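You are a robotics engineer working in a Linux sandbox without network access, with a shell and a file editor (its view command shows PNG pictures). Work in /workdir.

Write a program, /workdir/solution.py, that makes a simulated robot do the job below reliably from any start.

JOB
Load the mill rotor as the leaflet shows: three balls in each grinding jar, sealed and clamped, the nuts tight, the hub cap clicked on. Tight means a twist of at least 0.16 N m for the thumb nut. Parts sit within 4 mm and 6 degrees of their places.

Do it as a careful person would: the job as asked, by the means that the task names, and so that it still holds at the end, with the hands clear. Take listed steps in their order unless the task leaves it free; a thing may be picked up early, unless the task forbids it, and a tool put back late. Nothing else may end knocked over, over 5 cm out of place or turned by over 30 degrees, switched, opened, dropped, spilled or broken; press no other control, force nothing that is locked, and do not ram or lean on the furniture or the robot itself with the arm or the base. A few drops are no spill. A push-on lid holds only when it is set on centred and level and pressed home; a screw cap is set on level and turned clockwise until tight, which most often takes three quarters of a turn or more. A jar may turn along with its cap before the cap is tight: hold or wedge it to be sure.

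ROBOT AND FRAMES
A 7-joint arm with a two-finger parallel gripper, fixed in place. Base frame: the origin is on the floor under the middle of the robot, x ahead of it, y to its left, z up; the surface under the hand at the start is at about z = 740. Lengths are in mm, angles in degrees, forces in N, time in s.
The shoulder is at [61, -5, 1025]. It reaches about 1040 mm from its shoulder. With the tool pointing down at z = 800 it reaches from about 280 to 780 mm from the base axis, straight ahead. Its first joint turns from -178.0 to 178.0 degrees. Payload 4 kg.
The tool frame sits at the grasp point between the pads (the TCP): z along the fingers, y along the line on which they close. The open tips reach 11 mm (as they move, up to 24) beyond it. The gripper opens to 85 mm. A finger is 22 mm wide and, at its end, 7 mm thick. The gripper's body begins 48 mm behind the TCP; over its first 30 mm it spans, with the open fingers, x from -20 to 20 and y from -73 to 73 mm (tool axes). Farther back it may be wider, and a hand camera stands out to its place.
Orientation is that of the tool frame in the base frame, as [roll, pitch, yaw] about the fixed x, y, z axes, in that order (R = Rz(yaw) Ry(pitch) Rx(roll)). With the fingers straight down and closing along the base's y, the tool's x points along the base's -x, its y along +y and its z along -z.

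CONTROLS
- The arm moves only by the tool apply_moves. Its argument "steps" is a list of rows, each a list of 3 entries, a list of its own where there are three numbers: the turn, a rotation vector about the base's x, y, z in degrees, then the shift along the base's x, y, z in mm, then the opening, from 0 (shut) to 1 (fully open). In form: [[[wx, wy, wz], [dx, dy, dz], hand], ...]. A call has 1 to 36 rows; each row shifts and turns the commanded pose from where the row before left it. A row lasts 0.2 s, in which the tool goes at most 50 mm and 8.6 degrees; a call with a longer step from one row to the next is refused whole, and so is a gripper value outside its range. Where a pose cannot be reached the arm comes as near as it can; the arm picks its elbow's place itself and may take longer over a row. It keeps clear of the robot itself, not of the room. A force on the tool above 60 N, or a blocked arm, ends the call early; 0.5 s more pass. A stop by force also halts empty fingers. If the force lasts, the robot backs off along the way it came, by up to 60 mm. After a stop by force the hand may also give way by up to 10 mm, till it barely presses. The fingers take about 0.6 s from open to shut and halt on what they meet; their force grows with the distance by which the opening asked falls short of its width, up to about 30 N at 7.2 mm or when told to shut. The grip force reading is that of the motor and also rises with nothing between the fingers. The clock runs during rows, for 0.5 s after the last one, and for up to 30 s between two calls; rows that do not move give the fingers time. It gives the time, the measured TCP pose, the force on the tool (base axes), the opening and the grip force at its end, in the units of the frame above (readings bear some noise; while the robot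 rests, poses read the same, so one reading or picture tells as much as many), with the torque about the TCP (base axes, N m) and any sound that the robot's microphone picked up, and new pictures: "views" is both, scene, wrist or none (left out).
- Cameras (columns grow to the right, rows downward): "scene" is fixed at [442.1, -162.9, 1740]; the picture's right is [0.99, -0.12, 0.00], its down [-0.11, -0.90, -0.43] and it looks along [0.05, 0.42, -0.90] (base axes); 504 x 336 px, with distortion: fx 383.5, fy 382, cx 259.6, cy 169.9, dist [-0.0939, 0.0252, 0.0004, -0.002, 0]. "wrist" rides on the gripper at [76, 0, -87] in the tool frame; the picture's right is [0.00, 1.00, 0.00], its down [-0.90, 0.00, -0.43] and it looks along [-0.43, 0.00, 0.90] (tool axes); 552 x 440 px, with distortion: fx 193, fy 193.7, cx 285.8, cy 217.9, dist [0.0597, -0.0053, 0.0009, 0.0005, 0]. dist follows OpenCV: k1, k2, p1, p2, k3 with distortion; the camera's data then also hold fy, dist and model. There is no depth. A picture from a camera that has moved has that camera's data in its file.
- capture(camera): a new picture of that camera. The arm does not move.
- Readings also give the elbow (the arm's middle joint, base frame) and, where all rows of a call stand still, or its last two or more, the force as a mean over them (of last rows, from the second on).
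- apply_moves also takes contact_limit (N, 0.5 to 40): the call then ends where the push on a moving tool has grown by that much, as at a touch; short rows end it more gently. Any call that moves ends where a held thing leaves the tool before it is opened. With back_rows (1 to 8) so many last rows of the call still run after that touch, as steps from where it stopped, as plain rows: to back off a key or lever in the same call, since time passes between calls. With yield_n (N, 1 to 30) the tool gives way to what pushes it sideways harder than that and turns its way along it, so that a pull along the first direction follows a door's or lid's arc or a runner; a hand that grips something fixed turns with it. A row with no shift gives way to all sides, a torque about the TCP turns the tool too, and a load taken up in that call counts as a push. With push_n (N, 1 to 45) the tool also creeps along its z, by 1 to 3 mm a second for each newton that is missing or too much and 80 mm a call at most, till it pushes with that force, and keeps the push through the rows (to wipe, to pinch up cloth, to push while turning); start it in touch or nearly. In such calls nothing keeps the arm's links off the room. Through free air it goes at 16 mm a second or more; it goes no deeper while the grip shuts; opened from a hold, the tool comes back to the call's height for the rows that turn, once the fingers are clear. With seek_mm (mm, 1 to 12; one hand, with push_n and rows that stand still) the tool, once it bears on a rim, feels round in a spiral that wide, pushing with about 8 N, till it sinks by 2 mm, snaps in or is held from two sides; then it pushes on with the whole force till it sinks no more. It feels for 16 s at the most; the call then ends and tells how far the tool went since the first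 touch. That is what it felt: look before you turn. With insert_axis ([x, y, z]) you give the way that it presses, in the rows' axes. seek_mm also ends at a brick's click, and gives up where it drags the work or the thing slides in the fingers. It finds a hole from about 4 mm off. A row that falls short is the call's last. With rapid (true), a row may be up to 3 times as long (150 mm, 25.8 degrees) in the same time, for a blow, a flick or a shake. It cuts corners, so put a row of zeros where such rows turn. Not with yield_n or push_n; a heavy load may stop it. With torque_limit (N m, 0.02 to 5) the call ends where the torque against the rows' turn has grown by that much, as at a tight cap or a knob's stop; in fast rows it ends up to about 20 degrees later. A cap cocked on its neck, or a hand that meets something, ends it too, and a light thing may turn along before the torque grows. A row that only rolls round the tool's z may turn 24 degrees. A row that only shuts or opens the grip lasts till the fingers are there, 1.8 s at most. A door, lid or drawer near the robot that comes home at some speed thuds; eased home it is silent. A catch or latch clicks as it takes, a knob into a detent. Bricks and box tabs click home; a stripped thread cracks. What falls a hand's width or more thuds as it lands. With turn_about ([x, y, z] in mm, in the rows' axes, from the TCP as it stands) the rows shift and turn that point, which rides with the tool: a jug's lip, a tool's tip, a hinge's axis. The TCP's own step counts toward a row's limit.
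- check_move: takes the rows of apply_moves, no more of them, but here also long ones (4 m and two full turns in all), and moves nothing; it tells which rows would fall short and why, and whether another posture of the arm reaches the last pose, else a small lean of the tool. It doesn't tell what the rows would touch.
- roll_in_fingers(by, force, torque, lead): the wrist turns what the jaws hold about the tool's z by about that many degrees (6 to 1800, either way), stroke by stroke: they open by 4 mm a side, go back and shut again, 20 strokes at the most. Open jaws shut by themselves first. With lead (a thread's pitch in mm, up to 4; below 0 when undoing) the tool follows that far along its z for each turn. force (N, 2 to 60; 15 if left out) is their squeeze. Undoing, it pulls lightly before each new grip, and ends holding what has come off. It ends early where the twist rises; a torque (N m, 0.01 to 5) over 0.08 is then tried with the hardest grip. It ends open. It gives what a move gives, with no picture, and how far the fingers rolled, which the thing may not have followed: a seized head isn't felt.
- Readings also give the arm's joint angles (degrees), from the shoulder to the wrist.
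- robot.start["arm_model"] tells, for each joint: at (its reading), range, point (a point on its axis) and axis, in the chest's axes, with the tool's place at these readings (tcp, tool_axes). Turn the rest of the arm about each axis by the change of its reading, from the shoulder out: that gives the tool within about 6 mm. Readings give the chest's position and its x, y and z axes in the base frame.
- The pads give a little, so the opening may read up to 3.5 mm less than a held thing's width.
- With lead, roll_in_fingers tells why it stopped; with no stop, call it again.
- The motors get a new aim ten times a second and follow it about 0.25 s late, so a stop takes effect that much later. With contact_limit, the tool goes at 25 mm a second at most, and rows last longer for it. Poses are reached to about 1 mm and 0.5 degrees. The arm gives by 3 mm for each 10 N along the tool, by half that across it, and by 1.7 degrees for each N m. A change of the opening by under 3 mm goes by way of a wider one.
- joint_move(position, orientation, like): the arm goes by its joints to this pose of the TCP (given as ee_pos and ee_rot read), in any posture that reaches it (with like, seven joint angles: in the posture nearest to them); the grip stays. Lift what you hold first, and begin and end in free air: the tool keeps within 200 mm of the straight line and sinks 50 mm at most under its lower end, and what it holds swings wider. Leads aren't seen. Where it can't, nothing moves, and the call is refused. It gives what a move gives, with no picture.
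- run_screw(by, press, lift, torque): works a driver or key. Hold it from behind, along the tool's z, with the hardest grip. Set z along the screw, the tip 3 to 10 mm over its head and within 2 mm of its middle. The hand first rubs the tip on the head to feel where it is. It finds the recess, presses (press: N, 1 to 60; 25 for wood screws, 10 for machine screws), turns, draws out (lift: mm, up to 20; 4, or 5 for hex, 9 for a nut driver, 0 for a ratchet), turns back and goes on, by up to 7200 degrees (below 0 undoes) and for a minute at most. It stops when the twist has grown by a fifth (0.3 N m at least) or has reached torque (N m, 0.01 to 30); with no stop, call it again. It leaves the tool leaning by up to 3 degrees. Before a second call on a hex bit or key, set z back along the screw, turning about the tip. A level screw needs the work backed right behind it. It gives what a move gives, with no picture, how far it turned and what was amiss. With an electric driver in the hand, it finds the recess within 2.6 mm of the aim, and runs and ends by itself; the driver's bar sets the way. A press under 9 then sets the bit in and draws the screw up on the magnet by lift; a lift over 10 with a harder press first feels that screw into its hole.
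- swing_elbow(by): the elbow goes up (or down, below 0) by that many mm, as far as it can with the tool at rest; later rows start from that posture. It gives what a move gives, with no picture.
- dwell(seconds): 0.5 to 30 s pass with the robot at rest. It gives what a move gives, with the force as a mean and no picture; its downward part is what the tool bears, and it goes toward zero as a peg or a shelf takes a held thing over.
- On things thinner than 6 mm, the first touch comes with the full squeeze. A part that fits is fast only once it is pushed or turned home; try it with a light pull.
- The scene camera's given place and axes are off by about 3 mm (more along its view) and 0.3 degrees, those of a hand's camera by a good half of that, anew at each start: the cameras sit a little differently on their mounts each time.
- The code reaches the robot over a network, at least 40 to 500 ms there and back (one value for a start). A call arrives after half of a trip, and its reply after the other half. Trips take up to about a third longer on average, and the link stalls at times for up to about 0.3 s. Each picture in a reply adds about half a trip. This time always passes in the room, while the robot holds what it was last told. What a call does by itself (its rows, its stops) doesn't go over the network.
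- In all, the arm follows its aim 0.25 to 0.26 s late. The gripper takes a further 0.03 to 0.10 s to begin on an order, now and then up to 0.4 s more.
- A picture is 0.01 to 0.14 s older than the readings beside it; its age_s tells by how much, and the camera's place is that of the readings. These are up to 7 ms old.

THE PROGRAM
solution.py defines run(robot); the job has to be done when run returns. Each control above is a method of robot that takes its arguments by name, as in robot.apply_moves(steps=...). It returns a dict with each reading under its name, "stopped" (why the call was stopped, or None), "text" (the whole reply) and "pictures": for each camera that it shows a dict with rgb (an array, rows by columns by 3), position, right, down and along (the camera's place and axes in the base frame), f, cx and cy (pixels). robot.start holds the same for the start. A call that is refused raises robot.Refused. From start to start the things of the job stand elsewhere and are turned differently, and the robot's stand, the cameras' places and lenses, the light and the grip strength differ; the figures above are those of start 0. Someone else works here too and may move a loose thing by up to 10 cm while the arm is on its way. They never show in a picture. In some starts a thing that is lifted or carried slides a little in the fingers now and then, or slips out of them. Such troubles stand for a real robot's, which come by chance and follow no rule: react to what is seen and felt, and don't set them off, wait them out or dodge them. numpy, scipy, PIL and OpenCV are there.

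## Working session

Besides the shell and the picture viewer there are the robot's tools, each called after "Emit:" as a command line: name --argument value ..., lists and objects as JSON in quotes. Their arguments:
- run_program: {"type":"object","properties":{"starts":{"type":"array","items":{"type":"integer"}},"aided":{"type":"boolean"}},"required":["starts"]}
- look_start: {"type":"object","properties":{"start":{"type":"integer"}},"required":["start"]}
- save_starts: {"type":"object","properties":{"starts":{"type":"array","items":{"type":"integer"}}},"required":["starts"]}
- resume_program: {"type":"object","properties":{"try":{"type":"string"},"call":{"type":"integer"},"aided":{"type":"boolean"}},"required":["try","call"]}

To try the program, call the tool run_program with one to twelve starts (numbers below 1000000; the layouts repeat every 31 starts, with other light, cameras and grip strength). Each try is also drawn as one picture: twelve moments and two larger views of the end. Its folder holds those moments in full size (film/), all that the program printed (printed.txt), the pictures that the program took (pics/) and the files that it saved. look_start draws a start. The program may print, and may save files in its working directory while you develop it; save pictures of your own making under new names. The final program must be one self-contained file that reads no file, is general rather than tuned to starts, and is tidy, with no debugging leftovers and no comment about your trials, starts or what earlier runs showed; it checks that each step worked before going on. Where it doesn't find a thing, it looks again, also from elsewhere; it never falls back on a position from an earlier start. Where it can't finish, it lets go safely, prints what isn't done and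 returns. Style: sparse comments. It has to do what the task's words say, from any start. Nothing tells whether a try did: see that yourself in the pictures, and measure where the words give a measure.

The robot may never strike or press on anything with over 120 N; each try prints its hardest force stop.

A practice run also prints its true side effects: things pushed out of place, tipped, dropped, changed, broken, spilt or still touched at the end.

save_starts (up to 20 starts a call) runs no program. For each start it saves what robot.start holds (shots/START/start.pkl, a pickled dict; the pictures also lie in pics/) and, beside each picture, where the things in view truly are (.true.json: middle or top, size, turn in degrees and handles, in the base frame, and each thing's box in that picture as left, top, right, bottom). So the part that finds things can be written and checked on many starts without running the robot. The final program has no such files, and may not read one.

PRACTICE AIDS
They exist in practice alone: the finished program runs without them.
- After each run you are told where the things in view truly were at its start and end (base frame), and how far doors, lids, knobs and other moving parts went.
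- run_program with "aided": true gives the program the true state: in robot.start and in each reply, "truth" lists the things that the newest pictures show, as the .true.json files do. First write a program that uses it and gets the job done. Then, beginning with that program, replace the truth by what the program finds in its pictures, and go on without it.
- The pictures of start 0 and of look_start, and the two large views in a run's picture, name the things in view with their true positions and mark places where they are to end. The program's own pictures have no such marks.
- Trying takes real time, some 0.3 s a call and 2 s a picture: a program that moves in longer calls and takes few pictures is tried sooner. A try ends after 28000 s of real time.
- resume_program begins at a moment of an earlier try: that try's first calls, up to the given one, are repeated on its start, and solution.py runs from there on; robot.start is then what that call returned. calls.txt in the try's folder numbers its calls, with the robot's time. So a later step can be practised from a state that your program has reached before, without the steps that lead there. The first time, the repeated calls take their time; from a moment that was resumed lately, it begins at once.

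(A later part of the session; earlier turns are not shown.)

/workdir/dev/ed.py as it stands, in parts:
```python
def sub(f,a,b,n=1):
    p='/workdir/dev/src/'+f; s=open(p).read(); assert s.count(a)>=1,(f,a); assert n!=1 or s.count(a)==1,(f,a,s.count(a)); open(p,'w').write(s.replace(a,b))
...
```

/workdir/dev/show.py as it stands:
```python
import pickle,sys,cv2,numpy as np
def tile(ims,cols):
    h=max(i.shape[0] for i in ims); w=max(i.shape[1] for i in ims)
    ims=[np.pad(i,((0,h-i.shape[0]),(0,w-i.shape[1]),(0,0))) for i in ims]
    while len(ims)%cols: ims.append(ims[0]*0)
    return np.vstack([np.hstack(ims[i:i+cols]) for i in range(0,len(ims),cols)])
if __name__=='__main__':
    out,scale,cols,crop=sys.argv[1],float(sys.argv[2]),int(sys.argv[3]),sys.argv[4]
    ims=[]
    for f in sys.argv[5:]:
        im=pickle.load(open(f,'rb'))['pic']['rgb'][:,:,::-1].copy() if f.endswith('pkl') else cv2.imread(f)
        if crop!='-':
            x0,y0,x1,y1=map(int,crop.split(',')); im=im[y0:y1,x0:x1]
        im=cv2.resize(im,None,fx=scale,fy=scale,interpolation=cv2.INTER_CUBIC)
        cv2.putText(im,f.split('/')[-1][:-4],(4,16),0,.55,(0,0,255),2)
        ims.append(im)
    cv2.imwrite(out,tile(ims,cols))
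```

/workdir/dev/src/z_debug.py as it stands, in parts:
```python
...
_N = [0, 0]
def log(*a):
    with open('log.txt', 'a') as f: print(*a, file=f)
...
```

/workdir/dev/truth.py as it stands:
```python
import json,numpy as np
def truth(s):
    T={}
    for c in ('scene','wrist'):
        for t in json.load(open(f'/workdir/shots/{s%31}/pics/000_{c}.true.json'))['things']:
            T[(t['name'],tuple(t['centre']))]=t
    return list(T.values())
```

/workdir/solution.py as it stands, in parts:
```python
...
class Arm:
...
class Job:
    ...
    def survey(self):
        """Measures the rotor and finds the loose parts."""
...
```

```bash
cd /workdir/dev; cat src/f_job.py src/z_debug.py; cat lib.py
```

```text
# ---------------------------------------------------------------- the job

SURVEY_SPOTS = ((-220, 10), (-220, -200), (0, -220), (230, -220), (240, 20), (0, -10))
LEAD, NUT_HOME, FREE_TURN, TIGHT = 1.28 / 360, 108., 1850, .25

# The held part's foot in the hand's frame, and the tilt at which that part is upright.
Hold = namedtuple('Hold', 'offset tilt')


def upright_in_hand(tilt):
    return Pose(UP, 0, tilt).axes.T @ rot(UP * 90)


class Job:
    def __init__(self, robot):
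        self.robot, self.arm = robot, Arm(robot)
        self.todo, self.done, self.doubts = list(SEATS), [], []
        self.rotor = self.bench = self.plan = self.held = None
        self.stud, self.turned = None, 0.
        self.bosses, self.bumps, self.doubted, self.setbacks = [], [], [], Counter()

    # ------------------------------------------------------------ looking around

    def look_from(self, tcp, turn=0., tilt=0.):
        self.arm.follow([Pose(tcp, azimuth(tcp) + turn, tilt).within_reach()], views='wrist')
        dump(self, 'survey', self.arm.view())  #DBG
        return self.arm.view()

    def find_rotor(self):
        """Spots the rotor from afar, with the arm moved aside if it hides it."""
        arm = self.arm
        arm.follow([arm.aim.at_level(max(arm.tcp[2], TABLE + 310)).within_reach()])
        for side in (None, 40, -40, 0):
            views = [] if side is None else [self.look_from(SHOULDER + 380 * way(side) + 60 * UP, tilt=24)]
            centre = spot_rotor([View(self.robot.capture(camera='scene')['pictures']['scene']).balance()])
            if centre is None and views:
                centre = spot_rotor(views)
            if centre is not None:
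                return centre
        raise Lost('the rotor is not to be seen')

    def calibrate(self, views, centre):
        """Fits the rotor's place and the camera's mount together to all the views."""
        def outline_of(outline):
            def at(x, view):
                view.set_mount(x[3:])
                return placed(outline, at_height(x, 0), rot(UP * x[2]))
            return at

        mount = self.arm.mount
        play = [.3] * 3 + [.03] * 3 if self.done else [4] * 3 + [.3] * 3
        centre = centre + best_shift(views, placed(ROTOR_RIM, centre), level_shifts(32, 1.6))
        x, _ = fit_edges(views, outline_of(ROTOR_RIM), [*centre[:2], 0, *mount], [5, 5, .01, *play], (6, 4, 3, 2))
        x[2] = rotor_yaw(views, at_height(x, 0))
        if self.rotor:
            turned = wrap(x[2] - self.rotor.yaw, 180)
            x[2] = self.rotor.yaw + turned * (abs(turned) > 8 or apart(x, self.rotor.centre) > 3)
        x, share = fit_edges(views, outline_of(ROTOR_OUTLINE), [*x[:6], *mount[3:]], [5, 5, 3, *play],
                             (1.5, 1.5, 1.3, 1, 1))
        log('calibrate', x, round(share, 2))  #DBG
        if share < .25:
            raise Lost('the rotor cannot be measured')
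        for view in views:
            view.set_mount(x[3:])
        return Rotor(at_height(x, 0), x[2]), x[3:]

    def survey(self):
        """Measures the rotor and finds the loose parts."""
        arm = self.arm
        centre = self.find_rotor()
        near = centre - way(azimuth(centre)) * max(30, apart(centre, SHOULDER) - 640)
        arm.opening = FULL_GAP
        arm.follow([Pose(at_height(near, 310), azimuth(near), 0).within_reach()])
        views = [self.look_from(at_height(near, 220), tilt=8)]
        centre = spot_rotor([views[0].balance()])
        if centre is None:
            raise Lost('the rotor is not where it seemed to be')
        views += [self.look_from(at_height(near, 175), turn) for turn in (80, -80)]
        arm.table = table_colour(views, centre)
        views = [view.balance(arm.table) for view in views]
        centre = self.calibrate(views, centre)[0].centre
        leaflet = find_leaflet(views, centre)
        if leaflet is None:
            raise Lost('the leaflet is not to be seen')
        arm.follow([arm.aim.at_level(TABLE + 200).within_reach()])
        for right, ahead in SURVEY_SPOTS:
            spot = centre + right * way(leaflet[0] - 90) + ahead * way(leaflet[0])
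            tilt = np.clip((apart(spot, SHOULDER) - 300) / 12, 0, 24)
            views.append(self.look_from(at_height(spot - (76 - 1.8 * tilt) * way(azimuth(spot)), 200), tilt=tilt))
        self.rotor, mount = self.calibrate(views, centre)
        if not self.done:
            arm.mount = mount
        wanted = {kind.name: sum(seat.kind is kind for seat in self.todo) for kind in KINDS}
        self.bench = Bench(views, self.rotor.centre, leaflet, wanted, self.doubted)
        self.bosses += [p.foot for p in self.bench.parts if p.kind is RING and p.foot[2] > TABLE + TRAY_TOP]
        log('leaflet', leaflet, *[f'\n  {k} ' + ' '.join(f'{p.score:.2f}{p.foot.round()}' for p in v[:wanted[k] + 1]) for k, v in self.bench.dbg.items()])  #DBG
        dump(self, 'bench', None)  #DBG

    def obstacles(self, without=None):
        """All that stands on the table, less the parts that are centred on a given one."""
        grid, heights = self.bench.grid, self.bench.heights.copy()
        parts = self.bench.parts + [self.rotor.part_in(seat) for seat in self.done if seat.kind is not BALL]
        columns = [(p, p.kind.radius, p.foot[2] - TABLE + p.kind.height) for p in parts]
        columns += [(Part(RING, foot), 20, HOLDER_TOP + 10) for foot in self.bosses]
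        columns = [c for c in columns if not without or apart(c[0].foot, without.foot) > 5]
        columns += [(Part(NUT, point), 2, point[2] - TABLE) for point in self.bumps]
        columns += [(Part(NUT, self.rotor.point(at, 0)), radius, top) for at, radius, top in ROTOR_COLUMNS]
        for shape, radius, top in columns:
            window = grid.window(shape.foot, 110)
            heights[window] = np.maximum(heights[window], top * (shape.distance(grid.xy[window]) < radius + .5))
        return Obstacles(grid, heights)

    def held_shell(self):
        return Part(self.plan.part.kind, (0, 0, 0)).shell() @ upright_in_hand(self.held.tilt).T + self.held.offset

    def travel(self, pose, rise, views='none'):
        """Goes over everything to a pose at least so high above the given one."""
        obstacles, body = self.obstacles(), hand_points(max(self.arm.gap, self.arm.opening))
        if self.held:
            body = np.vstack([body, self.held_shell()])
        goal = obstacles.above(pose, body, rise)
        self.arm.follow(obstacles.route(self.arm.aim, goal, body), 40 if self.held else 48, views=views)

    # ------------------------------------------------------------ taking a part

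    def choose(self, seat):
        """A plan for the part that is best to take, and whether it has to be put down on the way."""
        goal, heading = self.rotor.part_in(seat), self.arm.aim.heading
        beside, options = self.obstacles(goal), []
        for part in (p for p in self.bench.parts if p.kind is seat.kind):
            around, doubt = self.obstacles(part), 40 * max(.45 - part.score, 0)
            plan = plan_move(part, around, goal, beside, heading)
            options.append((plan.cost + doubt, plan, False))
            for spot in self.free_spots(part, around) if plan.cost > 12 else ():
                fetch = plan_move(part, around, spot, around, heading, rough=True)
                options.append((fetch.cost + plan_move(spot, around, goal, beside, heading).cost + doubt, fetch, True))
        if not options:
            raise Lost(f'no loose {seat.kind.name} is to be seen')
        cost, plan, staged = min(options, key=lambda option: option[0])
        if cost == math.inf:
            raise Lost(f'there is no way to take the {seat.kind.name}')
        return plan, staged

    def free_spots(self, part, obstacles):
        """Places on the bare table, well within reach, where a part can be put down."""
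        grid = self.bench.grid
        room = ndimage.distance_transform_edt(self.bench.table & (obstacles.maps[0] == 0)) * grid.cell
        score = np.minimum(room, 75) - .1 * abs(np.linalg.norm(grid.xy - SHOULDER[:2], axis=-1) - 520)
        spots = [at_height(grid.xy[i], 0) for i in grid.peaks(score.astype(np.float32), 0, 30, 4)]
        spots = [Part(part.kind, spot, azimuth(spot) + turn) for spot in spots for turn in range(90, 270, 30)]
        fits = [(grid.read(room, spot.shell()).min(), i) for i, spot in enumerate(spots)]
        return [spots[i] for gap, i in sorted(fits, reverse=True)[:3] if gap > 6]

    def pick(self, plan):
        arm, part, grasp = self.arm, plan.part, plan.grasp
        arm.opening = grasp.width + grasp.spare
        self.travel(plan.pick, 35 + part.kind.height - grasp.low, 'wrist')
        view, grid = arm.view(), Grid(part.foot, 90, 1.5)
        dump(self, 'hover', view, part=part)  #DBG
        near = np.linalg.norm(grid.xy - part.foot[:2], axis=-1) < 12
        found = find_parts([view], grid, part.kind, part.foot[2] - TABLE, near, 9.6)
        log('hover', part.kind.name, part.foot, [((p.foot - part.foot)[:2], round(float(p.score), 2)) for p in found[:1]])  #DBG
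        if not found or found[0].score < .3:
            self.doubted.append(part)
            raise Lost(f'the {part.kind.name} is not where it was seen')
        turned = wrap(found[0].yaw - part.yaw, 180)
        part.foot, part.yaw = found[0].foot, part.yaw + turned
        pose = grasp.pose(part.foot, plan.pick.heading + turned)
        arm.follow([pose.at_level(arm.aim.tcp[2]).within_reach(), pose.shifted(UP * (part.kind.height - grasp.low + 12))])
        arm.home_in((4, 4), 1.2)
        if arm.lower(pose.tcp[2], 6, 5) and arm.tcp[2] > pose.tcp[2] + 2:
            self.bumps += [arm.tcp + arm.axes @ [0, side * (arm.gap / 2 + 4), tip_depth(arm.gap)] for side in (-1, 1)]
            raise Lost(f'the fingers do not get round the {part.kind.name}')
        arm.set_opening(0)
        if not -4.5 < arm.gap - grasp.width < 2.5:
            raise Lost(f'the fingers did not close on the {part.kind.name}')
        part.foot = part.foot + grasp.along * (way(pose.heading - grasp.skew) - way(pose.heading))
        part.yaw += grasp.skew
        self.plan = plan
        self.held = Hold((part.foot - arm.tcp) @ arm.axes * [1, 0, 1], arm.measured(pose.heading).tilt)
        self.bench.parts.remove(part)
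        arm.follow([arm.aim.shifted(UP * 14)], 7)
        self.check_gap()

    def check_gap(self):
        if self.arm.gap < self.plan.grasp.width - 4.5:
            raise Lost(f'the {self.plan.part.kind.name} has slipped')

    def check_hold(self, view):
        """Makes sure that the part sits in the fingers as it was taken."""
        kind, (offset, tilt) = self.plan.part.kind, self.held
        self.check_gap()
        if kind is not BALL:
            def outline_of(x, _):
                return placed(kind.outline, view.tcp + view.tool @ (offset + [*x[:2], 0]), view.tool @ upright_in_hand(x[2]))

            shift = best_shift([view], outline_of([0, 0, tilt], None), np.outer(np.arange(-12, 12.1, .5), view.tool[:, 0]))
            x, share = fit_edges([view], outline_of, [shift @ view.tool[:, 0], 0, tilt], [2, .3, 3], (2, 1.5, 1, 1))
            log('held', kind.name, offset, round(tilt, 1), x - [0, 0, tilt], round(share, 2), *truth_in_hand(self, kind))  #DBG
            complaint = f'the {kind.name} has shifted in the fingers'
            leeway = self.setbacks[complaint]
            if max(abs(x[0]), abs(x[2] - tilt) / 2) > 2 + leeway or share < .25 - .1 * leeway:
                raise Trouble(complaint)
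        view.hide(view.tcp + self.held_shell() @ view.tool.T)

    def pose_for(self, foot, heading):
        """The pose at which the held part stands upright on a point."""
        pose = Pose(foot, heading, self.held.tilt)
        return pose.shifted(-pose.axes @ self.held.offset)

    def let_go(self):
        self.arm.set_opening(self.plan.grasp.width + self.plan.grasp.spare)
        self.held = None

    def put_down(self, spot, heading):
        """Sets the held part on the table and keeps track of it."""
        arm, pose = self.arm, self.pose_for(spot.foot, heading)
        self.travel(pose, 25)
        arm.follow([pose.shifted(UP * 20)], 20)
        arm.lower(pose.tcp[2] - 6, 4, 2)
        self.let_go()
        spot.score = self.plan.part.score
        self.bench.parts.append(spot)
        arm.follow([arm.aim.shifted(UP * (spot.kind.height + 15)).within_reach()], 20)

    # ------------------------------------------------------------ fitting a part

    def aim_at(self, seat, heading):
        """Looks at the seat and at the held part; gives the pose in which the part is home."""
        pose = self.pose_for(self.rotor.part_in(seat).foot, heading)
        back = 0 if seat.kind is BAR else 22 + 1.2 * seat.kind.radius
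        self.travel(pose.shifted(-back * way(heading)), seat.lead + 28, 'wrist')
        view, old = self.arm.view(), self.rotor
        dump(self, 'over', view, seat=seat)  #DBG
        self.check_hold(view)
        x, share = fit_edges([view], lambda x, _: placed(ROTOR_OUTLINE, at_height(x, 0), rot(UP * x[2])),
                             [*old.centre[:2], old.yaw], [2, 2, 1], (4, 2, 1.5, 1, 1))
        log('rotor', x - [*old.centre[:2], old.yaw], round(share, 2))  #DBG
        if share < .22:
            raise Lost('the rotor is not where it was seen')
        if apart(x, old.centre) > 1 or abs(x[2] - old.yaw) > .8:
            self.rotor = Rotor(at_height(x, 0), x[2])
        foot = self.rotor.part_in(seat).foot
        if seat.guide is not None:
            x, share = fit_edges([view], lambda x, _: placed(seat.guide, at_height(x, 0)), foot[:2], [1, 1], (2, 1.5, 1, 1))
            log('guide', x - foot[:2], round(share, 2))  #DBG
            if share > .5:
                foot[:2] = x
        if seat.kind is BAR:
            heading += wrap(self.rotor.yaw + 90 - heading, 180)
        return self.pose_for(foot, heading)

    def approach(self, seat, home):
        """Brings the held part just over its guide."""
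        arm, start = self.arm, home.shifted(UP * (seat.lead + 13))
        arm.follow([home.at_level(arm.aim.tcp[2]).within_reach(), start.shifted(UP * 10), start], 30)
        arm.home_in((3, 3, 3), 2 if seat.kind is BALL else .45)
        self.check_gap()

    def insert(self, seat, heading):
        arm = self.arm
        for _ in range(2):
            home = self.aim_at(seat, heading)
            self.approach(seat, home)
            if seat.kind is BALL:
                arm.follow([home], 6)
                return self.check_gap()
            arm.sounds.clear()
            arm.lower(home.tcp[2] - 4 - seat.push / 1.5, seat.push)
            log('insert', seat.kind.name, arm.tcp - home.tcp, arm.force, arm.sounds)  #DBG
            deep = home.tcp[2] + (5 if seat.kind in (JAR, BAR) else 3)
            if arm.tcp[2] > deep:
                arm.follow([], still=2, push_n=max(seat.push, 8), seek_mm=2.5, insert_axis=[0, 0, -1])
                arm.aim = arm.measured(heading)
                log('seek', arm.tcp - home.tcp, arm.reply['stopped'])  #DBG
            if arm.tcp[2] < deep:
                if seat.kind is CAP and 'snap' not in arm.sounds:
                    arm.lower(home.tcp[2] - 22, 25)
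                if seat.kind is not CAP or 'snap' in arm.sounds:
                    return self.check_gap()
            arm.follow([arm.aim.at_level(home.tcp[2] + seat.lead + 10)], 6)
        raise Trouble(f'the {seat.kind.name} does not go into its place')

    def sits(self, seat):
        """Draws the hand back and looks whether the part sits in its place."""
        arm, part = self.arm, self.rotor.part_in(seat)
        if seat.kind is NUT:
            part.foot[2] = TABLE + NUT_HOME
        clear = arm.aim.shifted(UP * (seat.kind.height + 25 - self.plan.grasp.low)).within_reach()
        arm.follow([clear], 20, views='none' if seat.kind is BALL else 'wrist')
        if seat.kind is BALL:
            return True
        dump(self, 'done', arm.view(), seat=seat)  #DBG
        foot = part.foot.copy()
        share = fit_upright(part, [arm.view()], 2.4, (1.5, 1.5, 1))
        log('verify', seat.kind.name, part.foot - foot, round(part.yaw - self.rotor.yaw, 1), round(share, 2))  #DBG
        leeway = self.setbacks[f'the {seat.kind.name} sits badly']
        return share > .48 - .07 * leeway and np.linalg.norm(part.foot - foot) < 4.5

    def take_back(self, pose, hold):
        """Takes hold again of a part that sits badly and lifts it off."""
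        arm = self.arm
        arm.follow([pose.at_level(arm.aim.tcp[2]).within_reach()])
        arm.lower(pose.tcp[2], 6, 4)
        arm.set_opening(0)
        self.held = hold
        self.check_gap()

    def count_balls(self, seat):
        arm, jar = self.arm, Part(JAR, self.rotor.point(seat.spot, 24))
        arm.opening, count = 50, 0
        for turn in (0, 50, -50):
            pose = Pose(at_height(jar.foot, 150), azimuth(jar.foot) + turn, 16)
            self.travel(pose.shifted(-(pose.axes @ arm.mount[:3]) * [1, 1, 0]), 0, 'wrist')
            dump(self, 'balls', arm.view(), seat=seat)  #DBG
            count = max(count, balls_in(arm.view(), jar))
            if count == 3:
                break
        return count

    # ------------------------------------------------------------ the nuts

    def turn_nut(self, pose_at, heading, swing=None, **options):
        """Turns the hand about the nut's axis to a heading."""
        start = self.arm.aim
        swing = swing or (23.7 if self.plan.grasp.tilt == 0 else 8.4)
        count = max(math.ceil(abs(heading - start.heading) / swing - 1e-6), 1)
        poses = [pose_at(h) for h in np.linspace(start.heading, heading, count + 1)[1:]]
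        return self.arm.follow(poses, swing=swing + .01, **options)

    def start_nut(self, seat):
        """Sets the nut on its stud and turns it until it holds against a pull."""
        arm = self.arm
        last, first = turning_range(self.plan.grasp, self.rotor.part_in(seat).foot)
        last = max(last, first - 190)
        for shift in [0 * UP] * 2 + [1.1 * way(angle) for angle in range(0, 360, 90)]:
            home = self.aim_at(seat, first).shifted(shift)
            self.approach(seat, home)
            touched = arm.lower(home.tcp[2] - 6, seat.push, 1.2)
            log('nut touch', touched, arm.tcp - home.tcp)  #DBG
            if touched:
                foot = arm.aim.tcp + arm.aim.axes @ self.held.offset
                self.stud, self.turned = foot, first - last
                if arm.tcp[2] > home.tcp[2] + 5:
                    raise Trouble('something is on the stud already')
                self.turn_nut(lambda h: self.pose_for(foot - UP * (1.2 + LEAD * (first - h)), h), last, 8.4)
                turned = arm.aim
                arm.follow([turned.shifted(UP * 6)], 3, still=3)
                log('tug', arm.force)  #DBG
                if arm.force[2] < -2.2:
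                    arm.follow([turned.shifted(UP * 1.2)], 4)
                    self.held = None
                    return
            arm.follow([arm.aim.at_level(home.tcp[2] + 12)], 6)
        self.stud = None
        raise Trouble('the thumb nut does not take its thread')

    def tighten(self, seat):
        """Runs the nut down stroke by stroke, and pulls it up until the twist is there."""
        arm, grasp = self.arm, self.plan.grasp
        last, first = turning_range(grasp, self.rotor.part_in(seat).foot)

        def pose_at(heading, lead=LEAD):
            return grasp.pose(at_height(self.stud, NUT_HOME + 1 - lead * (first - heading)), heading)

        if np.linalg.norm(arm.tcp - pose_at(arm.aim.heading).tcp) > 14:
            self.stud = self.rotor.part_in(seat).foot
            arm.opening = grasp.width + 14
            self.travel(pose_at(first), 35)
            arm.follow([pose_at(first).at_level(arm.aim.tcp[2]).within_reach()])
        else:
            arm.set_opening(grasp.width + 8)
        arm.lower(pose_at(arm.aim.heading, 0).tcp[2], 6, 4)
        arm.follow([pose_at(arm.aim.heading, 0)])
        snug = False
        while self.turned < 2.2 * FREE_TURN:
            free = FREE_TURN - self.turned
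            arm.set_opening(grasp.width + 8)
            self.turn_nut(lambda h: pose_at(h, 0), first, still=1)
            arm.set_opening(grasp.width - 4.5 if free > 0 else 0)
            if arm.gap < max(arm.opening + 1, 20):
                self.stud = None
                raise Lost('the thumb nut is not on its stud')
            if free > 0:
                self.turn_nut(pose_at, max(last, first - free - 10))
            elif not snug:
                snug = self.turn_nut(pose_at, last, 8.4, torque_limit=.13)
            log('stroke', round(self.turned + first - arm.aim.heading), snug, arm.tcp - arm.aim.tcp, arm.force, arm.torque)  #DBG
            while snug and arm.aim.heading > last + 6:
                self.turn_nut(pose_at, arm.aim.heading - 6, still=3)
                twist = (arm.torque + np.cross(arm.tcp - self.stud, arm.force) / 1000)[2]
                log('twist', round(twist, 2), round(self.turned + first - arm.aim.heading))  #DBG
                if twist > TIGHT:
                    self.stud = None
                    return
            self.turned += first - arm.aim.heading
        raise Trouble('the thumb nut does not get tight')

    # ------------------------------------------------------------ the whole

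    def fit(self, seat):
        if self.stud is None:
            plan, staged = self.choose(seat)
            log('PLAN', seat.kind.name, seat.spot, round(plan.cost, 1), staged, tuple(plan.grasp), round(plan.pick.heading), round(plan.put.heading))  #DBG
            self.pick(plan)
            if staged:
                return self.put_down(plan.goal, plan.put.heading)
            if seat.kind is NUT:
                self.start_nut(seat)
            else:
                self.insert(seat, plan.put.heading)
        if seat.kind is NUT:
            self.tighten(seat)
        pose, hold = self.arm.aim, self.held
        self.let_go()
        if not self.sits(seat):
            if seat.kind is not NUT:
                self.take_back(pose, hold)
                raise Trouble(f'the {seat.kind.name} sits badly')
            self.doubts.append('a thumb nut is tight but may not be all the way down')
        self.done.append(self.todo.pop(0))
        self.setbacks, self.bumps = Counter(), []
        if seat.kind is BALL and self.todo[0][:2] != seat[:2] and self.count_balls(seat) < 3:
            self.make_up_balls()

    def make_up_balls(self):
        """A jar seems short of a ball: it gets another if one too many lies about."""
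        self.todo.insert(0, self.done.pop())
        self.survey()
        loose = sum(part.kind is BALL and part.score > .35 for part in self.bench.parts)
        if loose < sum(seat.kind is BALL for seat in self.todo):
            self.done.append(self.todo.pop(0))
            self.doubts.append('a jar may hold fewer than three balls')

    def back_off(self):
        """Puts back what the hand holds and lifts the hand clear; tells whether it put something back."""
        arm = self.arm
        arm.follow([], still=4)
        if self.held is None or arm.gap < 4:
            self.held = None
            arm.set_opening(max(arm.opening, arm.gap + 8))
            arm.follow([arm.aim.shifted(UP * 50).within_reach()], 15)
            return False
        arm.follow([arm.aim.shifted(UP * 25).within_reach()], 8)
        spot, heading = self.plan.part, self.plan.pick.heading
        if spot.kind is RING:
            spot = (self.free_spots(spot, self.obstacles()) + [spot])[0]
            heading = azimuth(spot.foot)
        self.put_down(spot, heading)
        return True

    def work(self):
        known, stuck = False, False
        for _ in range(80):
            try:
                if stuck:
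                    known &= self.back_off()
                    stuck = False
                if not self.todo or sum(self.setbacks.values()) > 7:
                    arm = self.arm
                    arm.follow([arm.aim.at_level(max(arm.tcp[2], TABLE + 230)).within_reach()])
                    return
                if not known:
                    self.survey()
                    known = True
                self.fit(self.todo[0])
            except Trouble as trouble:
                print('Trying again:', trouble)
                log('TROUBLE', trouble)  #DBG
                self.setbacks[str(trouble)] += 1
                known, stuck = known and not isinstance(trouble, Lost), True


def run(robot):
    job = Job(robot)
    job.work()
    for doubt in job.doubts:
        print('Not certain:', doubt)
    print('Not done: ' + ', '.join(seat.kind.name for seat in job.todo) if job.todo else 'The rotor is loaded.')


import pickle, json, time
np.set_printoptions(precision=2, suppress=True, linewidth=200)
_N = [0, 0]
def log(*a):
    with open('log.txt', 'a') as f: print(*a, file=f)
def log_call(arm, n, limits):
    _N[1] += 1; r = arm.reply
    with open('calls.log', 'a') as f:
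        print(_N[1], r['time_s'], n, limits or '', arm.tcp, r['ee_rot'], 'F', r['ft_force'], r['ft_torque'], 'g', r['finger_gap'], r['gripper_force'], 'el', round(r['elbow'][2]), 'j7', r['joint angles'][6], r.get('heard', ''), (r['stopped'] or '')[:90], file=f)
    if r.get('heard'): log('  heard', r['heard'], 'call', _N[1], r['time_s'])
def dump(job, tag, view, **kw):
    _N[0] += 1
    d = {k: (dict(kind=v.kind.name, foot=v.foot, yaw=v.yaw) if isinstance(v, Part) else (v.kind.name, v.spot, v.height)) for k, v in kw.items()}
    a = job.arm
    if view: d.update(pic=view.picture, p=view.tcp, R=view.tool, gap=a.gap, truth=a.reply.get('truth'))
    else: d.update(heights=job.bench.heights.astype(np.float16), table=job.bench.table, parts=[(p.kind.name, p.foot, p.yaw, p.score) for p in job.bench.parts])
    d.update(mount=a.mount, tablelog=a.table, rotor=job.rotor and tuple(job.rotor), held=job.held and tuple(job.held), grasp=job.plan and tuple(job.plan.grasp), t=a.reply['time_s'], call=_N[1])
    pickle.dump(d, open(f'{_N[0]:03d}_{tag}.pkl', 'wb'))
    if tag != 'survey': log(f'[{_N[0]} {tag} t={a.reply["time_s"]:.0f} call {_N[1]}]')
_NAMES = {'jar': 'grinding jar', 'lid': 'grinding jar lid', 'ball': 'grinding ball'}
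def truth_in_hand(job, kind):
    a = job.arm; T = [t for t in a.reply.get('truth') or [] if t['name'] == _NAMES.get(kind.name, kind.name)]
    if not T: return ''
    t = min(T, key=lambda t: apart(t['centre'], a.tcp))
    return 'TRUE', t['centre'] - (a.tcp + a.axes @ (job.held[0] + upright_in_hand(job.held[1]) @ UP * kind.height / 2)), t['foot_top_z']
import glob,pickle,sys,os,numpy as np
np.set_printoptions(precision=2,suppress=True,linewidth=200)
sys.path.insert(0,'/workdir/dev')
from show import tile
from truth import truth
for _f in sorted(glob.glob('/workdir/dev/src/*.py')): exec(compile(open(_f).read(),_f,'exec'))
def mount0(d):
    c=d['pic']; R=d['R']; A=np.array([c['right'],c['down'],c['along']]).T
    return np.r_[(np.array(c['position'])-d['p'])@R, Rotation.from_matrix(R.T@A).as_rotvec(degrees=True)]
def load(f,mount=None):
    d=pickle.load(open(f,'rb')); v=View(d['pic'],d['p'],d['R'],d['gap'],mount0(d) if mount is None else mount); v.d=d; return v
def overlay(v,P,k=3,pad=10,mask=False):
    uv,_,ok=v.normals(P)
    x0,y0,x1,y1=np.clip(np.r_[uv[ok].min(0)-pad,uv[ok].max(0)+pad].astype(int),0,[552,440,552,440])
    im=v.picture['rgb'][:,:,::-1].copy()
    if mask: im[v.free<.5,1]|=64
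    im=cv2.resize(im[y0:y1,x0:x1],None,fx=k,fy=k,interpolation=cv2.INTER_CUBIC)
    for u in uv[ok]: cv2.circle(im,tuple(np.round(((u-[x0,y0]+.5)*k-.5)*16).astype(int)),10,(255,0,255),-1,cv2.LINE_AA,4)
    return im
def ld(f):
    d=pickle.load(open(f,'rb'))
    v=View(d['pic'],d['p'],d['R'],d['gap'],d['mount']).balance(d['tablelog']); v.d=d; return v
def survey_of(run,k=0):
    fs=sorted(glob.glob(f'/workdir/runs/{run}/*.pkl')); b=[i for i,f in enumerate(fs) if 'bench' in f][k]
    B=pickle.load(open(fs[b],'rb')); V=[]
    for f in fs[:b][::-1]:
        if 'survey' not in f or len(V)==9: break
        d=pickle.load(open(f,'rb')); v=View(d['pic'],d['p'],d['R'],d['gap'],B['mount']).balance(B['tablelog']); v.d=d; V.insert(0,v)
    return V,B
log=lambda *a: print('   ',*a)
class _A: pass
def job_of(run,k=0,ndone=None):
    """A Job with the bench of the k-th survey."""
    V,B=survey_of(run,k); j=Job.__new__(Job); j.arm=_A(); j.arm.aim=Pose(UP,20,0); j.rotor=Rotor(*B['rotor'])
    j.bench=Bench(V,j.rotor.centre,find_leaflet(V[:3],j.rotor.centre),{k.name:k.count for k in KINDS},[])
    j.bench.parts=[p for p in j.bench.parts if p.score>.35]
    j.done,j.todo=SEATS[:ndone],SEATS[ndone:]; j.bosses=[]; j.bumps=[]; j.V=V
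    return j
```

```bash
cd /workdir/dev; cat sm.sh; cat t10.py; ls ../runs | tail -20; ls ../runs/020_start28 | tail -40; cat ../runs/020_start28/log.txt | cut -c1-260
```

```text
#!/bin/bash
# usage: sm.sh run pattern
sed 's/np.float64//g; s/np.float32//g; s/array//g; s/  */ /g' /workdir/runs/$1/log.txt | grep -E "$2" | cut -c1-${3:-150}
from lib import *
ims=[]
for f in sys.argv[1:]:
    f=glob.glob(f'/workdir/runs/{f}*.pkl')[0]; d=pickle.load(open(f,'rb'))
    if 'pic' in d:
        im=d['pic']['rgb'][:,:,::-1]
        im=im if 'survey' in f else cv2.resize(im[70:340,116:455],(552,440),interpolation=cv2.INTER_CUBIC)
    else:
        im=cv2.applyColorMap(np.clip(d['heights'].astype(float)*4,0,255).astype(np.uint8),cv2.COLORMAP_JET); im[~d['table']&(d['heights']==0)]=0
        g=Grid(d['rotor'][0],520,2); K={k.name:k for k in KINDS}
        for k,ft,yaw,sc in d['parts']: im[Part(K[k],ft,yaw).distance(g.xy)<K[k].radius]=255
        im=im[::-1,::-1][81:]
    im=im.copy(); cv2.putText(im,f[14:-4],(4,16),0,.55,(0,0,255),2); ims.append(im)
cv2.imwrite('/workdir/v/a.png',tile(ims,3))
017_start2
017_start27
017_start4
017_start5
017_start6
017_start8
017_start9
019_start15
020_start10
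020_start14
020_start16
020_start17
020_start18
020_start19
020_start20
020_start21
020_start23
020_start25
020_start26
020_start28
001_survey.pkl
002_survey.pkl
003_survey.pkl
004_survey.pkl
005_survey.pkl
006_survey.pkl
007_survey.pkl
008_survey.pkl
009_survey.pkl
010_bench.pkl
011_hover.pkl
012_survey.pkl
013_survey.pkl
014_survey.pkl
015_survey.pkl
016_survey.pkl
017_survey.pkl
018_survey.pkl
019_survey.pkl
020_survey.pkl
021_survey.pkl
022_survey.pkl
023_survey.pkl
024_survey.pkl
025_survey.pkl
026_survey.pkl
027_survey.pkl
028_survey.pkl
029_survey.pkl
030_survey.pkl
031_survey.pkl
032_survey.pkl
calls.log
calls.txt
film
film.png
log.txt
pics
printed.txt
solution.py
calibrate [514.88 322.03 135.68  71.67  -0.67 -85.01 -19.94 -19.65  88.65] 0.93
calibrate [514.73 322.09 135.93  71.79  -0.94 -84.94 -20.   -19.64  88.4 ] 0.93
leaflet (np.float64(46.29652721357661), np.float64(142.0)) 
  jar 0.68[440. 485. 740.] 0.41[367. 536. 740.] 0.23[764.   5. 740.] 
  clamp bar 0.87[649. 225. 740.] 0.85[672. 107. 740.] 0.13[242. 414. 748.] 
  lid 0.86[292. 450. 740.] 0.83[349. 387. 740.] 0.16[219. 382. 748.] 
  seal ring 0.53[218. 390. 756.] 0.49[277. 332. 756.] 0.17[258. 375. 756.] 
  thumb nut 0.97[537. -35. 740.] 0.94[581.  46. 740.] 0.92[541.  88. 740.] 0.87[514.  36. 740.] 0.25[714. -48. 740.] 
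  hub cap 0.74[330. 283. 740.] 
  ball 0.83[401. 433. 740.] 0.81[523. 152. 740.] 0.74[734. 168. 740.] 0.71[597. 122. 740.] 0.71[473. 118. 740.] 0.45[417. 489. 740.] 0.42[254. 264. 740.]
[10 bench t=29 call 12]
PLAN hub cap (0.0, 0.0) 0.8 False (24, 3, 14, 0, 0, 0) 6 5
[11 hover t=45 call 13]
hover hub cap [329.72 282.74 740.  ] []
TROUBLE the hub cap is not where it was seen
calibrate [514.43 322.43 136.01  72.     0.09 -84.93 -19.91 -19.72  88.39] 0.71
TROUBLE the leaflet is not to be seen
calibrate [515.03 321.74 136.02  70.86  -0.36 -86.31 -19.75 -19.56  88.49] 0.73
TROUBLE the leaflet is not to be seen
calibrate [514.07 322.43 136.16  72.14   0.64 -84.87 -19.9  -19.79  88.4 ] 0.72
TROUBLE the leaflet is not to be seen
calibrate [515.07 321.82 135.97  71.34  -0.48 -85.68 -19.87 -19.62  88.47] 0.73
TROUBLE the leaflet is not to be seen
calibrate [514.28 322.42 136.09  72.     0.46 -84.86 -19.88 -19.76  88.4 ] 0.69
TROUBLE the leaflet is not to be seen
calibrate [513.91 322.16 136.    71.56   0.61 -84.99 -19.87 -19.65  88.4 ] 0.73
TROUBLE the leaflet is not to be seen
calibrate [514.52 321.78 135.89  71.57  -0.26 -85.38 -19.92 -19.64  88.43] 0.7
TROUBLE the leaflet is not to be seen
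```

```bash
cd /workdir/dev; cat ../runs/020_start10/log.txt | cut -c1-220 | head -80; cat ../runs/020_start10/printed.txt
```

```text
calibrate [641.07 289.79 133.14  78.83  -0.31 -89.02 -20.12 -20.13  88.32] 0.94
calibrate [641.06 289.81 133.14  78.59  -0.24 -89.   -20.07 -20.1   88.34] 0.9
leaflet (np.float64(44.50635103074772), np.float64(124.0)) 
  jar 0.59[536. 419. 740.] 0.50[514. 537. 740.] 0.24[ 754. -126.  740.] 
  clamp bar 0.81[753. 216. 740.] 0.73[818. 168. 740.] 0.23[288. 235. 740.] 
  lid 0.74[489. 354. 740.] 0.65[393. 408. 740.] 0.16[321. 349. 748.] 
  seal ring 0.57[327. 354. 756.] 0.48[386. 297. 756.] 0.09[370. 340. 756.] 
  thumb nut 0.93[670.  71. 740.] 0.89[739.  41. 740.] 0.82[431. 237. 740.] 0.81[745. 112. 740.] 0.20[ 765. -134.  740.] 
  hub cap 0.70[610.  22. 740.] 
  ball 0.61[466. 278. 740.] 0.58[267. 312. 740.] 0.53[493. 142. 748.] 0.45[518. 190. 748.] 0.44[395. 194. 740.] 0.39[587.  73. 740.] 0.13[536. 313. 740.]
[10 bench t=32 call 12]
PLAN hub cap (0.0, 0.0) 0.5 False (24, 3, 14, 0, 0, 0) 22 27
[11 hover t=48 call 13]
hover hub cap [610.34  21.94 740.  ] [(array([ 0.04, -0.36]), 0.89)]
[12 over t=57 call 18]
held hub cap [-0.13 -0.   27.4 ] 0.0 [-0.07  0.02  0.06] 0.89 TRUE [ 0.24 -0.5  -0.5 ] [833.0, 851.0]
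rotor [0.04 0.   0.  ] 0.85
  heard snap call 20 63.2
insert hub cap [ 0.03 -0.06  0.2 ] [-0.7 -0.7  0.3] ['snap']
[13 done t=66 call 22]
verify hub cap [ 0.09 -0.05 -0.  ] -0.0 0.97
PLAN jar (-58.0, 0.0) 1.4 False (52, 18, 14, 0, 0, 0) 31 12
[14 hover t=68 call 23]
hover jar [535.57 418.88 740.  ] [(array([-0.29, -0.07]), 0.82)]
[15 over t=78 call 28]
held jar [-0.22  0.   38.8 ] -0.1 [-1.11  0.02  0.51] 0.77 TRUE [-0.02  0.46  0.4 ] [866.0, 921.0]
rotor [-0.02 -0.18  0.01] 0.88
guide [ 0.03 -0.14] 1.0
insert jar [-0.63  0.8  -0.1 ] [ 0.3 -1.  -2.3] []
[16 done t=89 call 35]
verify jar [-0.83  0.62  0.02] -0.0 0.85
PLAN jar (58.0, 0.0) 2.6 False (52, 18, 14, 0, 0, 0) -50 -98
[17 hover t=93 call 36]
hover jar [514.18 536.67 740.  ] [(array([0.02, 0.09]), 0.48)]
TROUBLE stopped in row 8: the held thing left the tool; the commanded pose is now the measured one
calibrate [640.99 289.73 133.12  78.56  -0.19 -88.89 -20.07 -20.09  88.34] 0.76
calibrate [641.   289.69 133.04  78.55  -0.04 -88.97 -20.05 -20.12  88.38] 0.71
leaflet (np.float64(44.50450049525898), np.float64(124.0)) 
  jar 0.25[ 755. -123.  740.] 0.22[752. -22. 740.] 
  clamp bar 0.81[753. 216. 740.] 0.78[818. 168. 740.] 0.25[286. 238. 740.] 
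  lid 0.76[489. 354. 740.] 0.76[393. 409. 740.] 0.19[320. 351. 748.] 
  seal ring 0.61[327. 354. 756.] 0.54[385. 297. 756.] 0.09[370. 342. 756.] 
  thumb nut 0.94[669.  71. 740.] 0.88[739.  41. 740.] 0.85[744. 112. 740.] 0.84[431. 237. 740.] 0.18[ 765. -135.  740.] 
  hub cap  
  ball 0.63[466. 278. 740.] 0.60[587.  73. 740.] 0.59[267. 313. 740.] 0.55[493. 142. 748.] 0.46[517. 190. 748.] 0.39[395. 194. 740.] 0.15[429. 298. 748.]
[27 bench t=136 call 56]
PLAN jar (58.0, 0.0) 2.0 False (52, 18, 14, 0, 0, 0) 90 82
[28 hover t=150 call 57]
hover jar [ 754.61 -122.95  740.  ] [(array([3.71, 3.74]), 0.15)]
TROUBLE the jar is not where it was seen
calibrate [641.13 289.84 133.11  78.58  -0.26 -88.94 -20.07 -20.09  88.34] 0.75
calibrate [641.12 289.81 133.09  78.58  -0.12 -88.86 -20.05 -20.12  88.35] 0.72
leaflet (np.float64(44.50767795311806), np.float64(124.0)) 
  jar 0.18[754. -21. 740.] 0.15[ 753. -125.  740.] 
  clamp bar 0.83[753. 216. 740.] 0.80[818. 168. 740.] 0.24[282. 242. 740.] 
  lid 0.74[489. 354. 740.] 0.74[393. 408. 740.] 0.19[320. 350. 748.] 
  seal ring 0.62[327. 354. 756.] 0.51[386. 297. 756.] 0.09[370. 343. 756.] 
  thumb nut 0.96[669.  72. 740.] 0.90[739.  41. 740.] 0.86[744. 112. 740.] 0.84[431. 237. 740.] 0.18[ 765. -135.  740.] 
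  hub cap  
  ball 0.72[466. 278. 740.] 0.58[267. 312. 740.] 0.55[587.  73. 740.] 0.54[493. 142. 748.] 0.44[518. 190. 748.] 0.40[395. 194. 740.] 0.13[535. 312. 740.]
[38 bench t=185 call 72]
TROUBLE no loose jar is to be seen
calibrate [641.05 289.76 133.09  78.48  -0.18 -88.8  -20.06 -20.1   88.34] 0.74
calibrate [641.03 289.69 133.09  78.53  -0.1  -88.83 -20.04 -20.13  88.36] 0.72
leaflet (np.float64(44.50455690748062), np.float64(124.0)) 
  jar 0.21[753. -22. 740.] 0.15[ 753. -125.  740.] 
  clamp bar 0.83[753. 216. 740.] 0.80[818. 168. 740.] 0.22[286. 238. 740.] 
  lid 0.76[489. 354. 740.] 0.71[393. 408. 740.] 0.20[320. 351. 748.] 
  seal ring 0.62[327. 354. 756.] 0.52[386. 297. 756.] 0.09[342. 311. 756.] 
  thumb nut 0.93[670.  71. 740.] 0.88[739.  41. 740.] 0.85[431. 237. 740.] 0.83[744. 112. 740.] 0.17[ 765. -135.  740.] 
  hub cap  
  ball 0.62[268. 312. 740.] 0.57[466. 278. 740.] 0.56[493. 142. 748.] 0.50[587.  73. 740.] 0.45[518. 190. 748.] 0.41[395. 195. 740.] 0.15[537. 310. 740.]
[48 bench t=230 call 87]
PLAN jar (58.0, 0.0) 1.2 False (52, 18, 14, 0, 0, 0) 18 12
[49 hover t=245 call 88]
hover jar [753.19 -21.84 740.  ] [(array([15.92,  3.05]), 0.12)]
TROUBLE the jar is not where it was seen
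calibrate [641.08 289.6  133.12  78.43  -0.19 -89.06 -20.08 -20.1   88.34] 0.76
calibrate [641.03 289.56 133.09  78.42  -0.13 -88.94 -20.06 -20.1   88.35] 0.72
leaflet (np.float64(44.49075893165762), np.float64(124.0)) 
Trying again: stopped in row 8: the held thing left the tool; the commanded pose is now the measured one
Trying again: the jar is not where it was seen
Trying again: no loose jar is to be seen
Trying again: the jar is not where it was seen
Trying again: no loose jar is to be seen
Trying again: no loose jar is to be seen
Trying again: no loose jar is to be seen
Trying again: no loose jar is to be seen
Not done: jar, ball, ball, ball, ball, ball, ball, seal ring, seal ring, lid, lid, clamp bar, clamp bar, thumb nut, thumb nut, thumb nut, thumb nut
```

```bash
cd /workdir/dev; python3 t10.py 020_start28/001 020_start28/002 020_start28/003 020_start28/012 020_start28/013 020_start28/014
```

```text
(no output)
```

View /workdir/v/a.png

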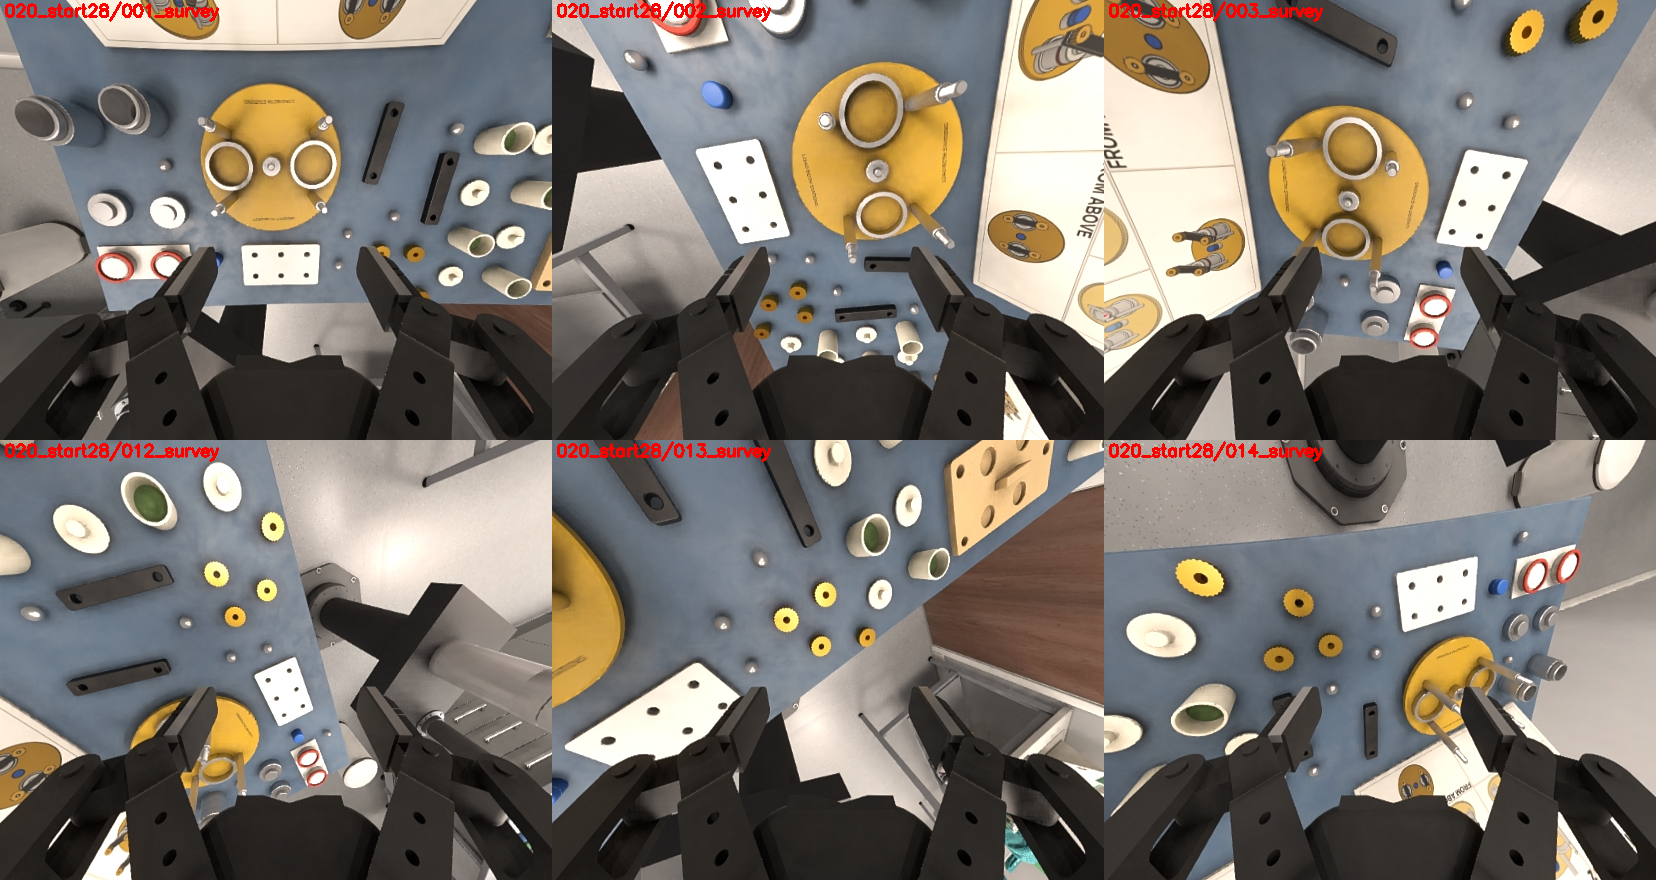

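```bash
cd /workdir/dev; cut -c1-230 ../runs/020_start28/calls.log | head -30; head -20 ../runs/020_start28/calls.txt | cut -c1-250
```

```text
1 0.8 1  [ 457.9   -6.6 1050.2] [179.9, 0.0, 180.0] F [0.4, -0.2, 0.4] [0.02, -0.03, -0.03] g 85.2 0.0 el 1304 j7 130.8  
2 5.4 18  [ 492.9  274.5 1051.2] [-179.9, -0.4, 45.0] F [-0.7, 0.3, -0.1] [0.03, 0.01, -0.04] g 85.2 0.1 el 1290 j7 -23.8  
3 6.8 4  [491.5 277.1 960.3] [178.5, -8.0, 45.1] F [0.1, -0.5, -0.6] [-0.02, 0.03, -0.01] g 85.2 0.1 el 1272 j7 -33.7  
4 9.8 12  [494.  275.  915.6] [-179.9, -0.5, 124.8] F [0.3, -0.9, 0.0] [-0.01, -0.01, 0.02] g 85.2 0.0 el 1187 j7 44.4  
5 14.8 22  [493.3 275.3 915.7] [-179.9, -0.2, -35.0] F [0.5, 0.0, 0.1] [0.01, 0.02, -0.01] g 85.2 0.1 el 1292 j7 -104.0  
6 16.1 1  [493.5 275.3 941.4] [-179.9, -0.3, -35.0] F [0.2, 0.7, 0.1] [0.01, 0.05, -0.03] g 85.2 0.1 el 1298 j7 -102.6  
7 17.4 15  [483.2 287.2 941.1] [-179.9, -2.1, -27.2] F [0.3, 0.8, 0.1] [0.01, 0.01, 0.0] g 85.2 0.1 el 1236 j7 -107.6  
8 19.6 8  [329.7 104.9 940.4] [163.2, -0.4, -20.3] F [0.5, 0.1, 0.3] [-0.01, 0.0, -0.02] g 85.2 0.1 el 1276 j7 -112.5  
9 21.6 7  [438.7 -36.8 938.8] [161.3, -0.4, -56.5] F [1.0, 0.6, 0.4] [-0.01, 0.03, 0.02] g 85.2 0.0 el 1262 j7 -107.5  
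10 23.7 7  [ 615.5 -162.1  942.2] [171.7, -1.5, -84.2] F [0.0, 0.8, 0.3] [0.02, 0.01, 0.03] g 85.2 0.1 el 1214 j7 -98.6  
11 26.2 8  [759.6 -42.5 940.9] [179.5, -2.0, -73.8] F [0.4, 0.9, 0.1] [-0.01, 0.01, -0.01] g 85.2 0.1 el 1154 j7 -70.6  
12 29.2 8  [565.   86.1 935.6] [176.3, -2.2, -53.4] F [0.3, 0.4, -0.1] [-0.04, -0.04, -0.01] g 85.2 0.0 el 1231 j7 -107.9  
13 45.1 10  [418.4  80.7 817.1] [155.4, -1.4, -81.6] F [0.5, 0.4, -0.2] [0.0, -0.03, -0.03] g 38.7 0.1 el 1186 j7 -142.1  
14 46.5 4  [418.5  80.7 817.2] [155.5, -1.4, -81.6] F [-0.2, -0.9, -0.4] [0.0, 0.0, 0.0] g 38.7 0.1 el 1186 j7 -142.1  
15 47.5 1  [418.5  80.7 817.2] [155.5, -1.4, -81.6] F [0.9, 0.6, 0.3] [-0.01, 0.01, 0.0] g 46.4 0.1 el 1186 j7 -142.1  
16 48.9 4  [419.   78.4 866.7] [155.5, -1.4, -81.6] F [-0.7, -0.8, -0.6] [0.0, 0.02, -0.04] g 46.4 0.1 el 1216 j7 -140.5  
17 50.5 5  [ 419.7   77.6 1050.4] [155.7, -1.3, -81.6] F [-0.4, -0.4, -0.1] [-0.02, 0.01, 0.01] g 46.4 0.1 el 1313 j7 -133.1  
18 52.2 4  [ 525.3   89.  1050.8] [155.6, -1.3, -63.7] F [-0.4, -0.9, 0.3] [-0.01, -0.05, 0.02] g 85.4 0.1 el 1312 j7 -93.8  
19 53.5 4  [524.7  87.4 960.9] [163.6, -0.1, -63.7] F [0.1, 0.2, -0.4] [0.04, 0.01, 0.05] g 85.4 0.0 el 1309 j7 -102.5  
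20 56.6 12  [523.4  87.3 913.5] [155.5, -1.4, 16.2] F [0.4, -0.3, -0.4] [0.0, 0.03, 0.04] g 85.4 0.1 el 1302 j7 -54.5  
21 61.6 22  [524.9  88.1 914.2] [155.8, -1.4, -143.7] F [1.3, 0.2, 0.3] [-0.02, 0.03, 0.01] g 85.4 0.2 el 1314 j7 -158.8  
22 63.4 4  [524.9  88.2 914.2] [155.8, -1.4, -143.7] F [0.7, 1.0, -0.2] [0.01, -0.01, -0.02] g 85.4 0.1 el 1314 j7 -158.8  
23 64.2 1  [524.9  88.2 914.2] [155.8, -1.4, -143.7] F [0.0, 0.0, 0.8] [0.0, 0.02, 0.03] g 85.4 0.1 el 1314 j7 -158.8  
24 65.6 4  [526.5  87.  964.3] [155.9, -1.4, -143.7] F [-0.1, -0.2, 0.6] [-0.05, 0.01, -0.02] g 85.4 0.0 el 1328 j7 -159.5  
25 66.6 2  [ 526.4   88.5 1048.5] [156.0, -1.3, -143.7] F [-0.6, -0.7, -1.1] [0.04, -0.01, -0.05] g 85.4 0.1 el 1351 j7 -160.6  
26 69.3 10  [ 524.    88.7 1049.3] [155.7, -1.4, -63.8] F [0.1, -0.4, -0.3] [0.03, 0.03, -0.01] g 85.4 0.1 el 1311 j7 -95.0  
27 70.7 4  [523.3  89.5 960.7] [163.6, -0.1, -63.5] F [-0.7, 0.0, 0.7] [0.01, 0.01, -0.02] g 85.4 0.1 el 1303 j7 -103.8  
28 73.7 12  [525.1  87.7 913.4] [155.7, -1.3, 16.4] F [1.0, -0.8, -0.2] [0.04, 0.01, 0.01] g 85.4 0.1 el 1292 j7 -55.0  
29 78.7 22  [524.8  88.4 913.6] [155.8, -1.4, -143.5] F [-0.8, 0.3, -0.1] [0.0, -0.04, 0.01] g 85.4 0.0 el 1313 j7 -159.5  
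30 80.5 4  [524.8  88.5 913.6] [155.8, -1.4, -143.4] F [-0.4, -0.3, -0.1] [0.0, 0.01, -0.02] g 85.4 0.1 el 1313 j7 -159.5  
1 0.8 s apply_moves
2 0.8 s capture
3 5.4 s apply_moves
4 6.8 s apply_moves
5 9.8 s apply_moves
6 14.8 s apply_moves
7 16.1 s apply_moves
8 17.4 s apply_moves
9 19.6 s apply_moves
10 21.6 s apply_moves
11 23.7 s apply_moves
12 26.2 s apply_moves
13 29.2 s apply_moves
14 45.1 s apply_moves
15 46.5 s apply_moves
16 47.5 s apply_moves
17 48.9 s apply_moves
18 50.5 s apply_moves
19 50.5 s capture
20 52.2 s apply_moves
```

```bash
cd /workdir/dev; cat ed.py; cat build.py; python3 - <<'E'
from ed import *
sub('z_debug.py',"    if r.get('heard'):","    if any(w in r['text'] for w in ('short','reach','limit ','left out','not run')): log('  TEXT', _N[1], r['text'][:700])\n    if r.get('heard'):")
E
python3 build.py; cp ../solution.py /tmp/full.py
cat >> ../solution.py <<'E'

def run(robot):
    job = Job(robot)
    old = Arm.send
    def send(self, *a, **k):
        r = old(self, *a, **k); print(self.reply['text'][:900]); print('----'); return r
    Arm.send = send
    job.survey()
E
```

```text
def sub(f,a,b,n=1):
    p='/workdir/dev/src/'+f; s=open(p).read(); assert s.count(a)>=1,(f,a); assert n!=1 or s.count(a)==1,(f,a,s.count(a)); open(p,'w').write(s.replace(a,b))
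def between(f,a,z,b):
    p='/workdir/dev/src/'+f; s=open(p).read(); i=s.index(a); j=s.index(z,i) if z else len(s); open(p,'w').write(s[:i]+b+s[j:])
import glob,sys
final='final' in sys.argv
out=''
for f in sorted(glob.glob('/workdir/dev/src/*.py')):
    if final and f.endswith('z_debug.py'): continue
    out+=''.join(l for l in open(f) if not(final and '#DBG' in l))
compile(out,'solution.py','exec')
open('/workdir/solution.py','w').write(out); print(len(out.splitlines()),'lines')
1340 lines
```

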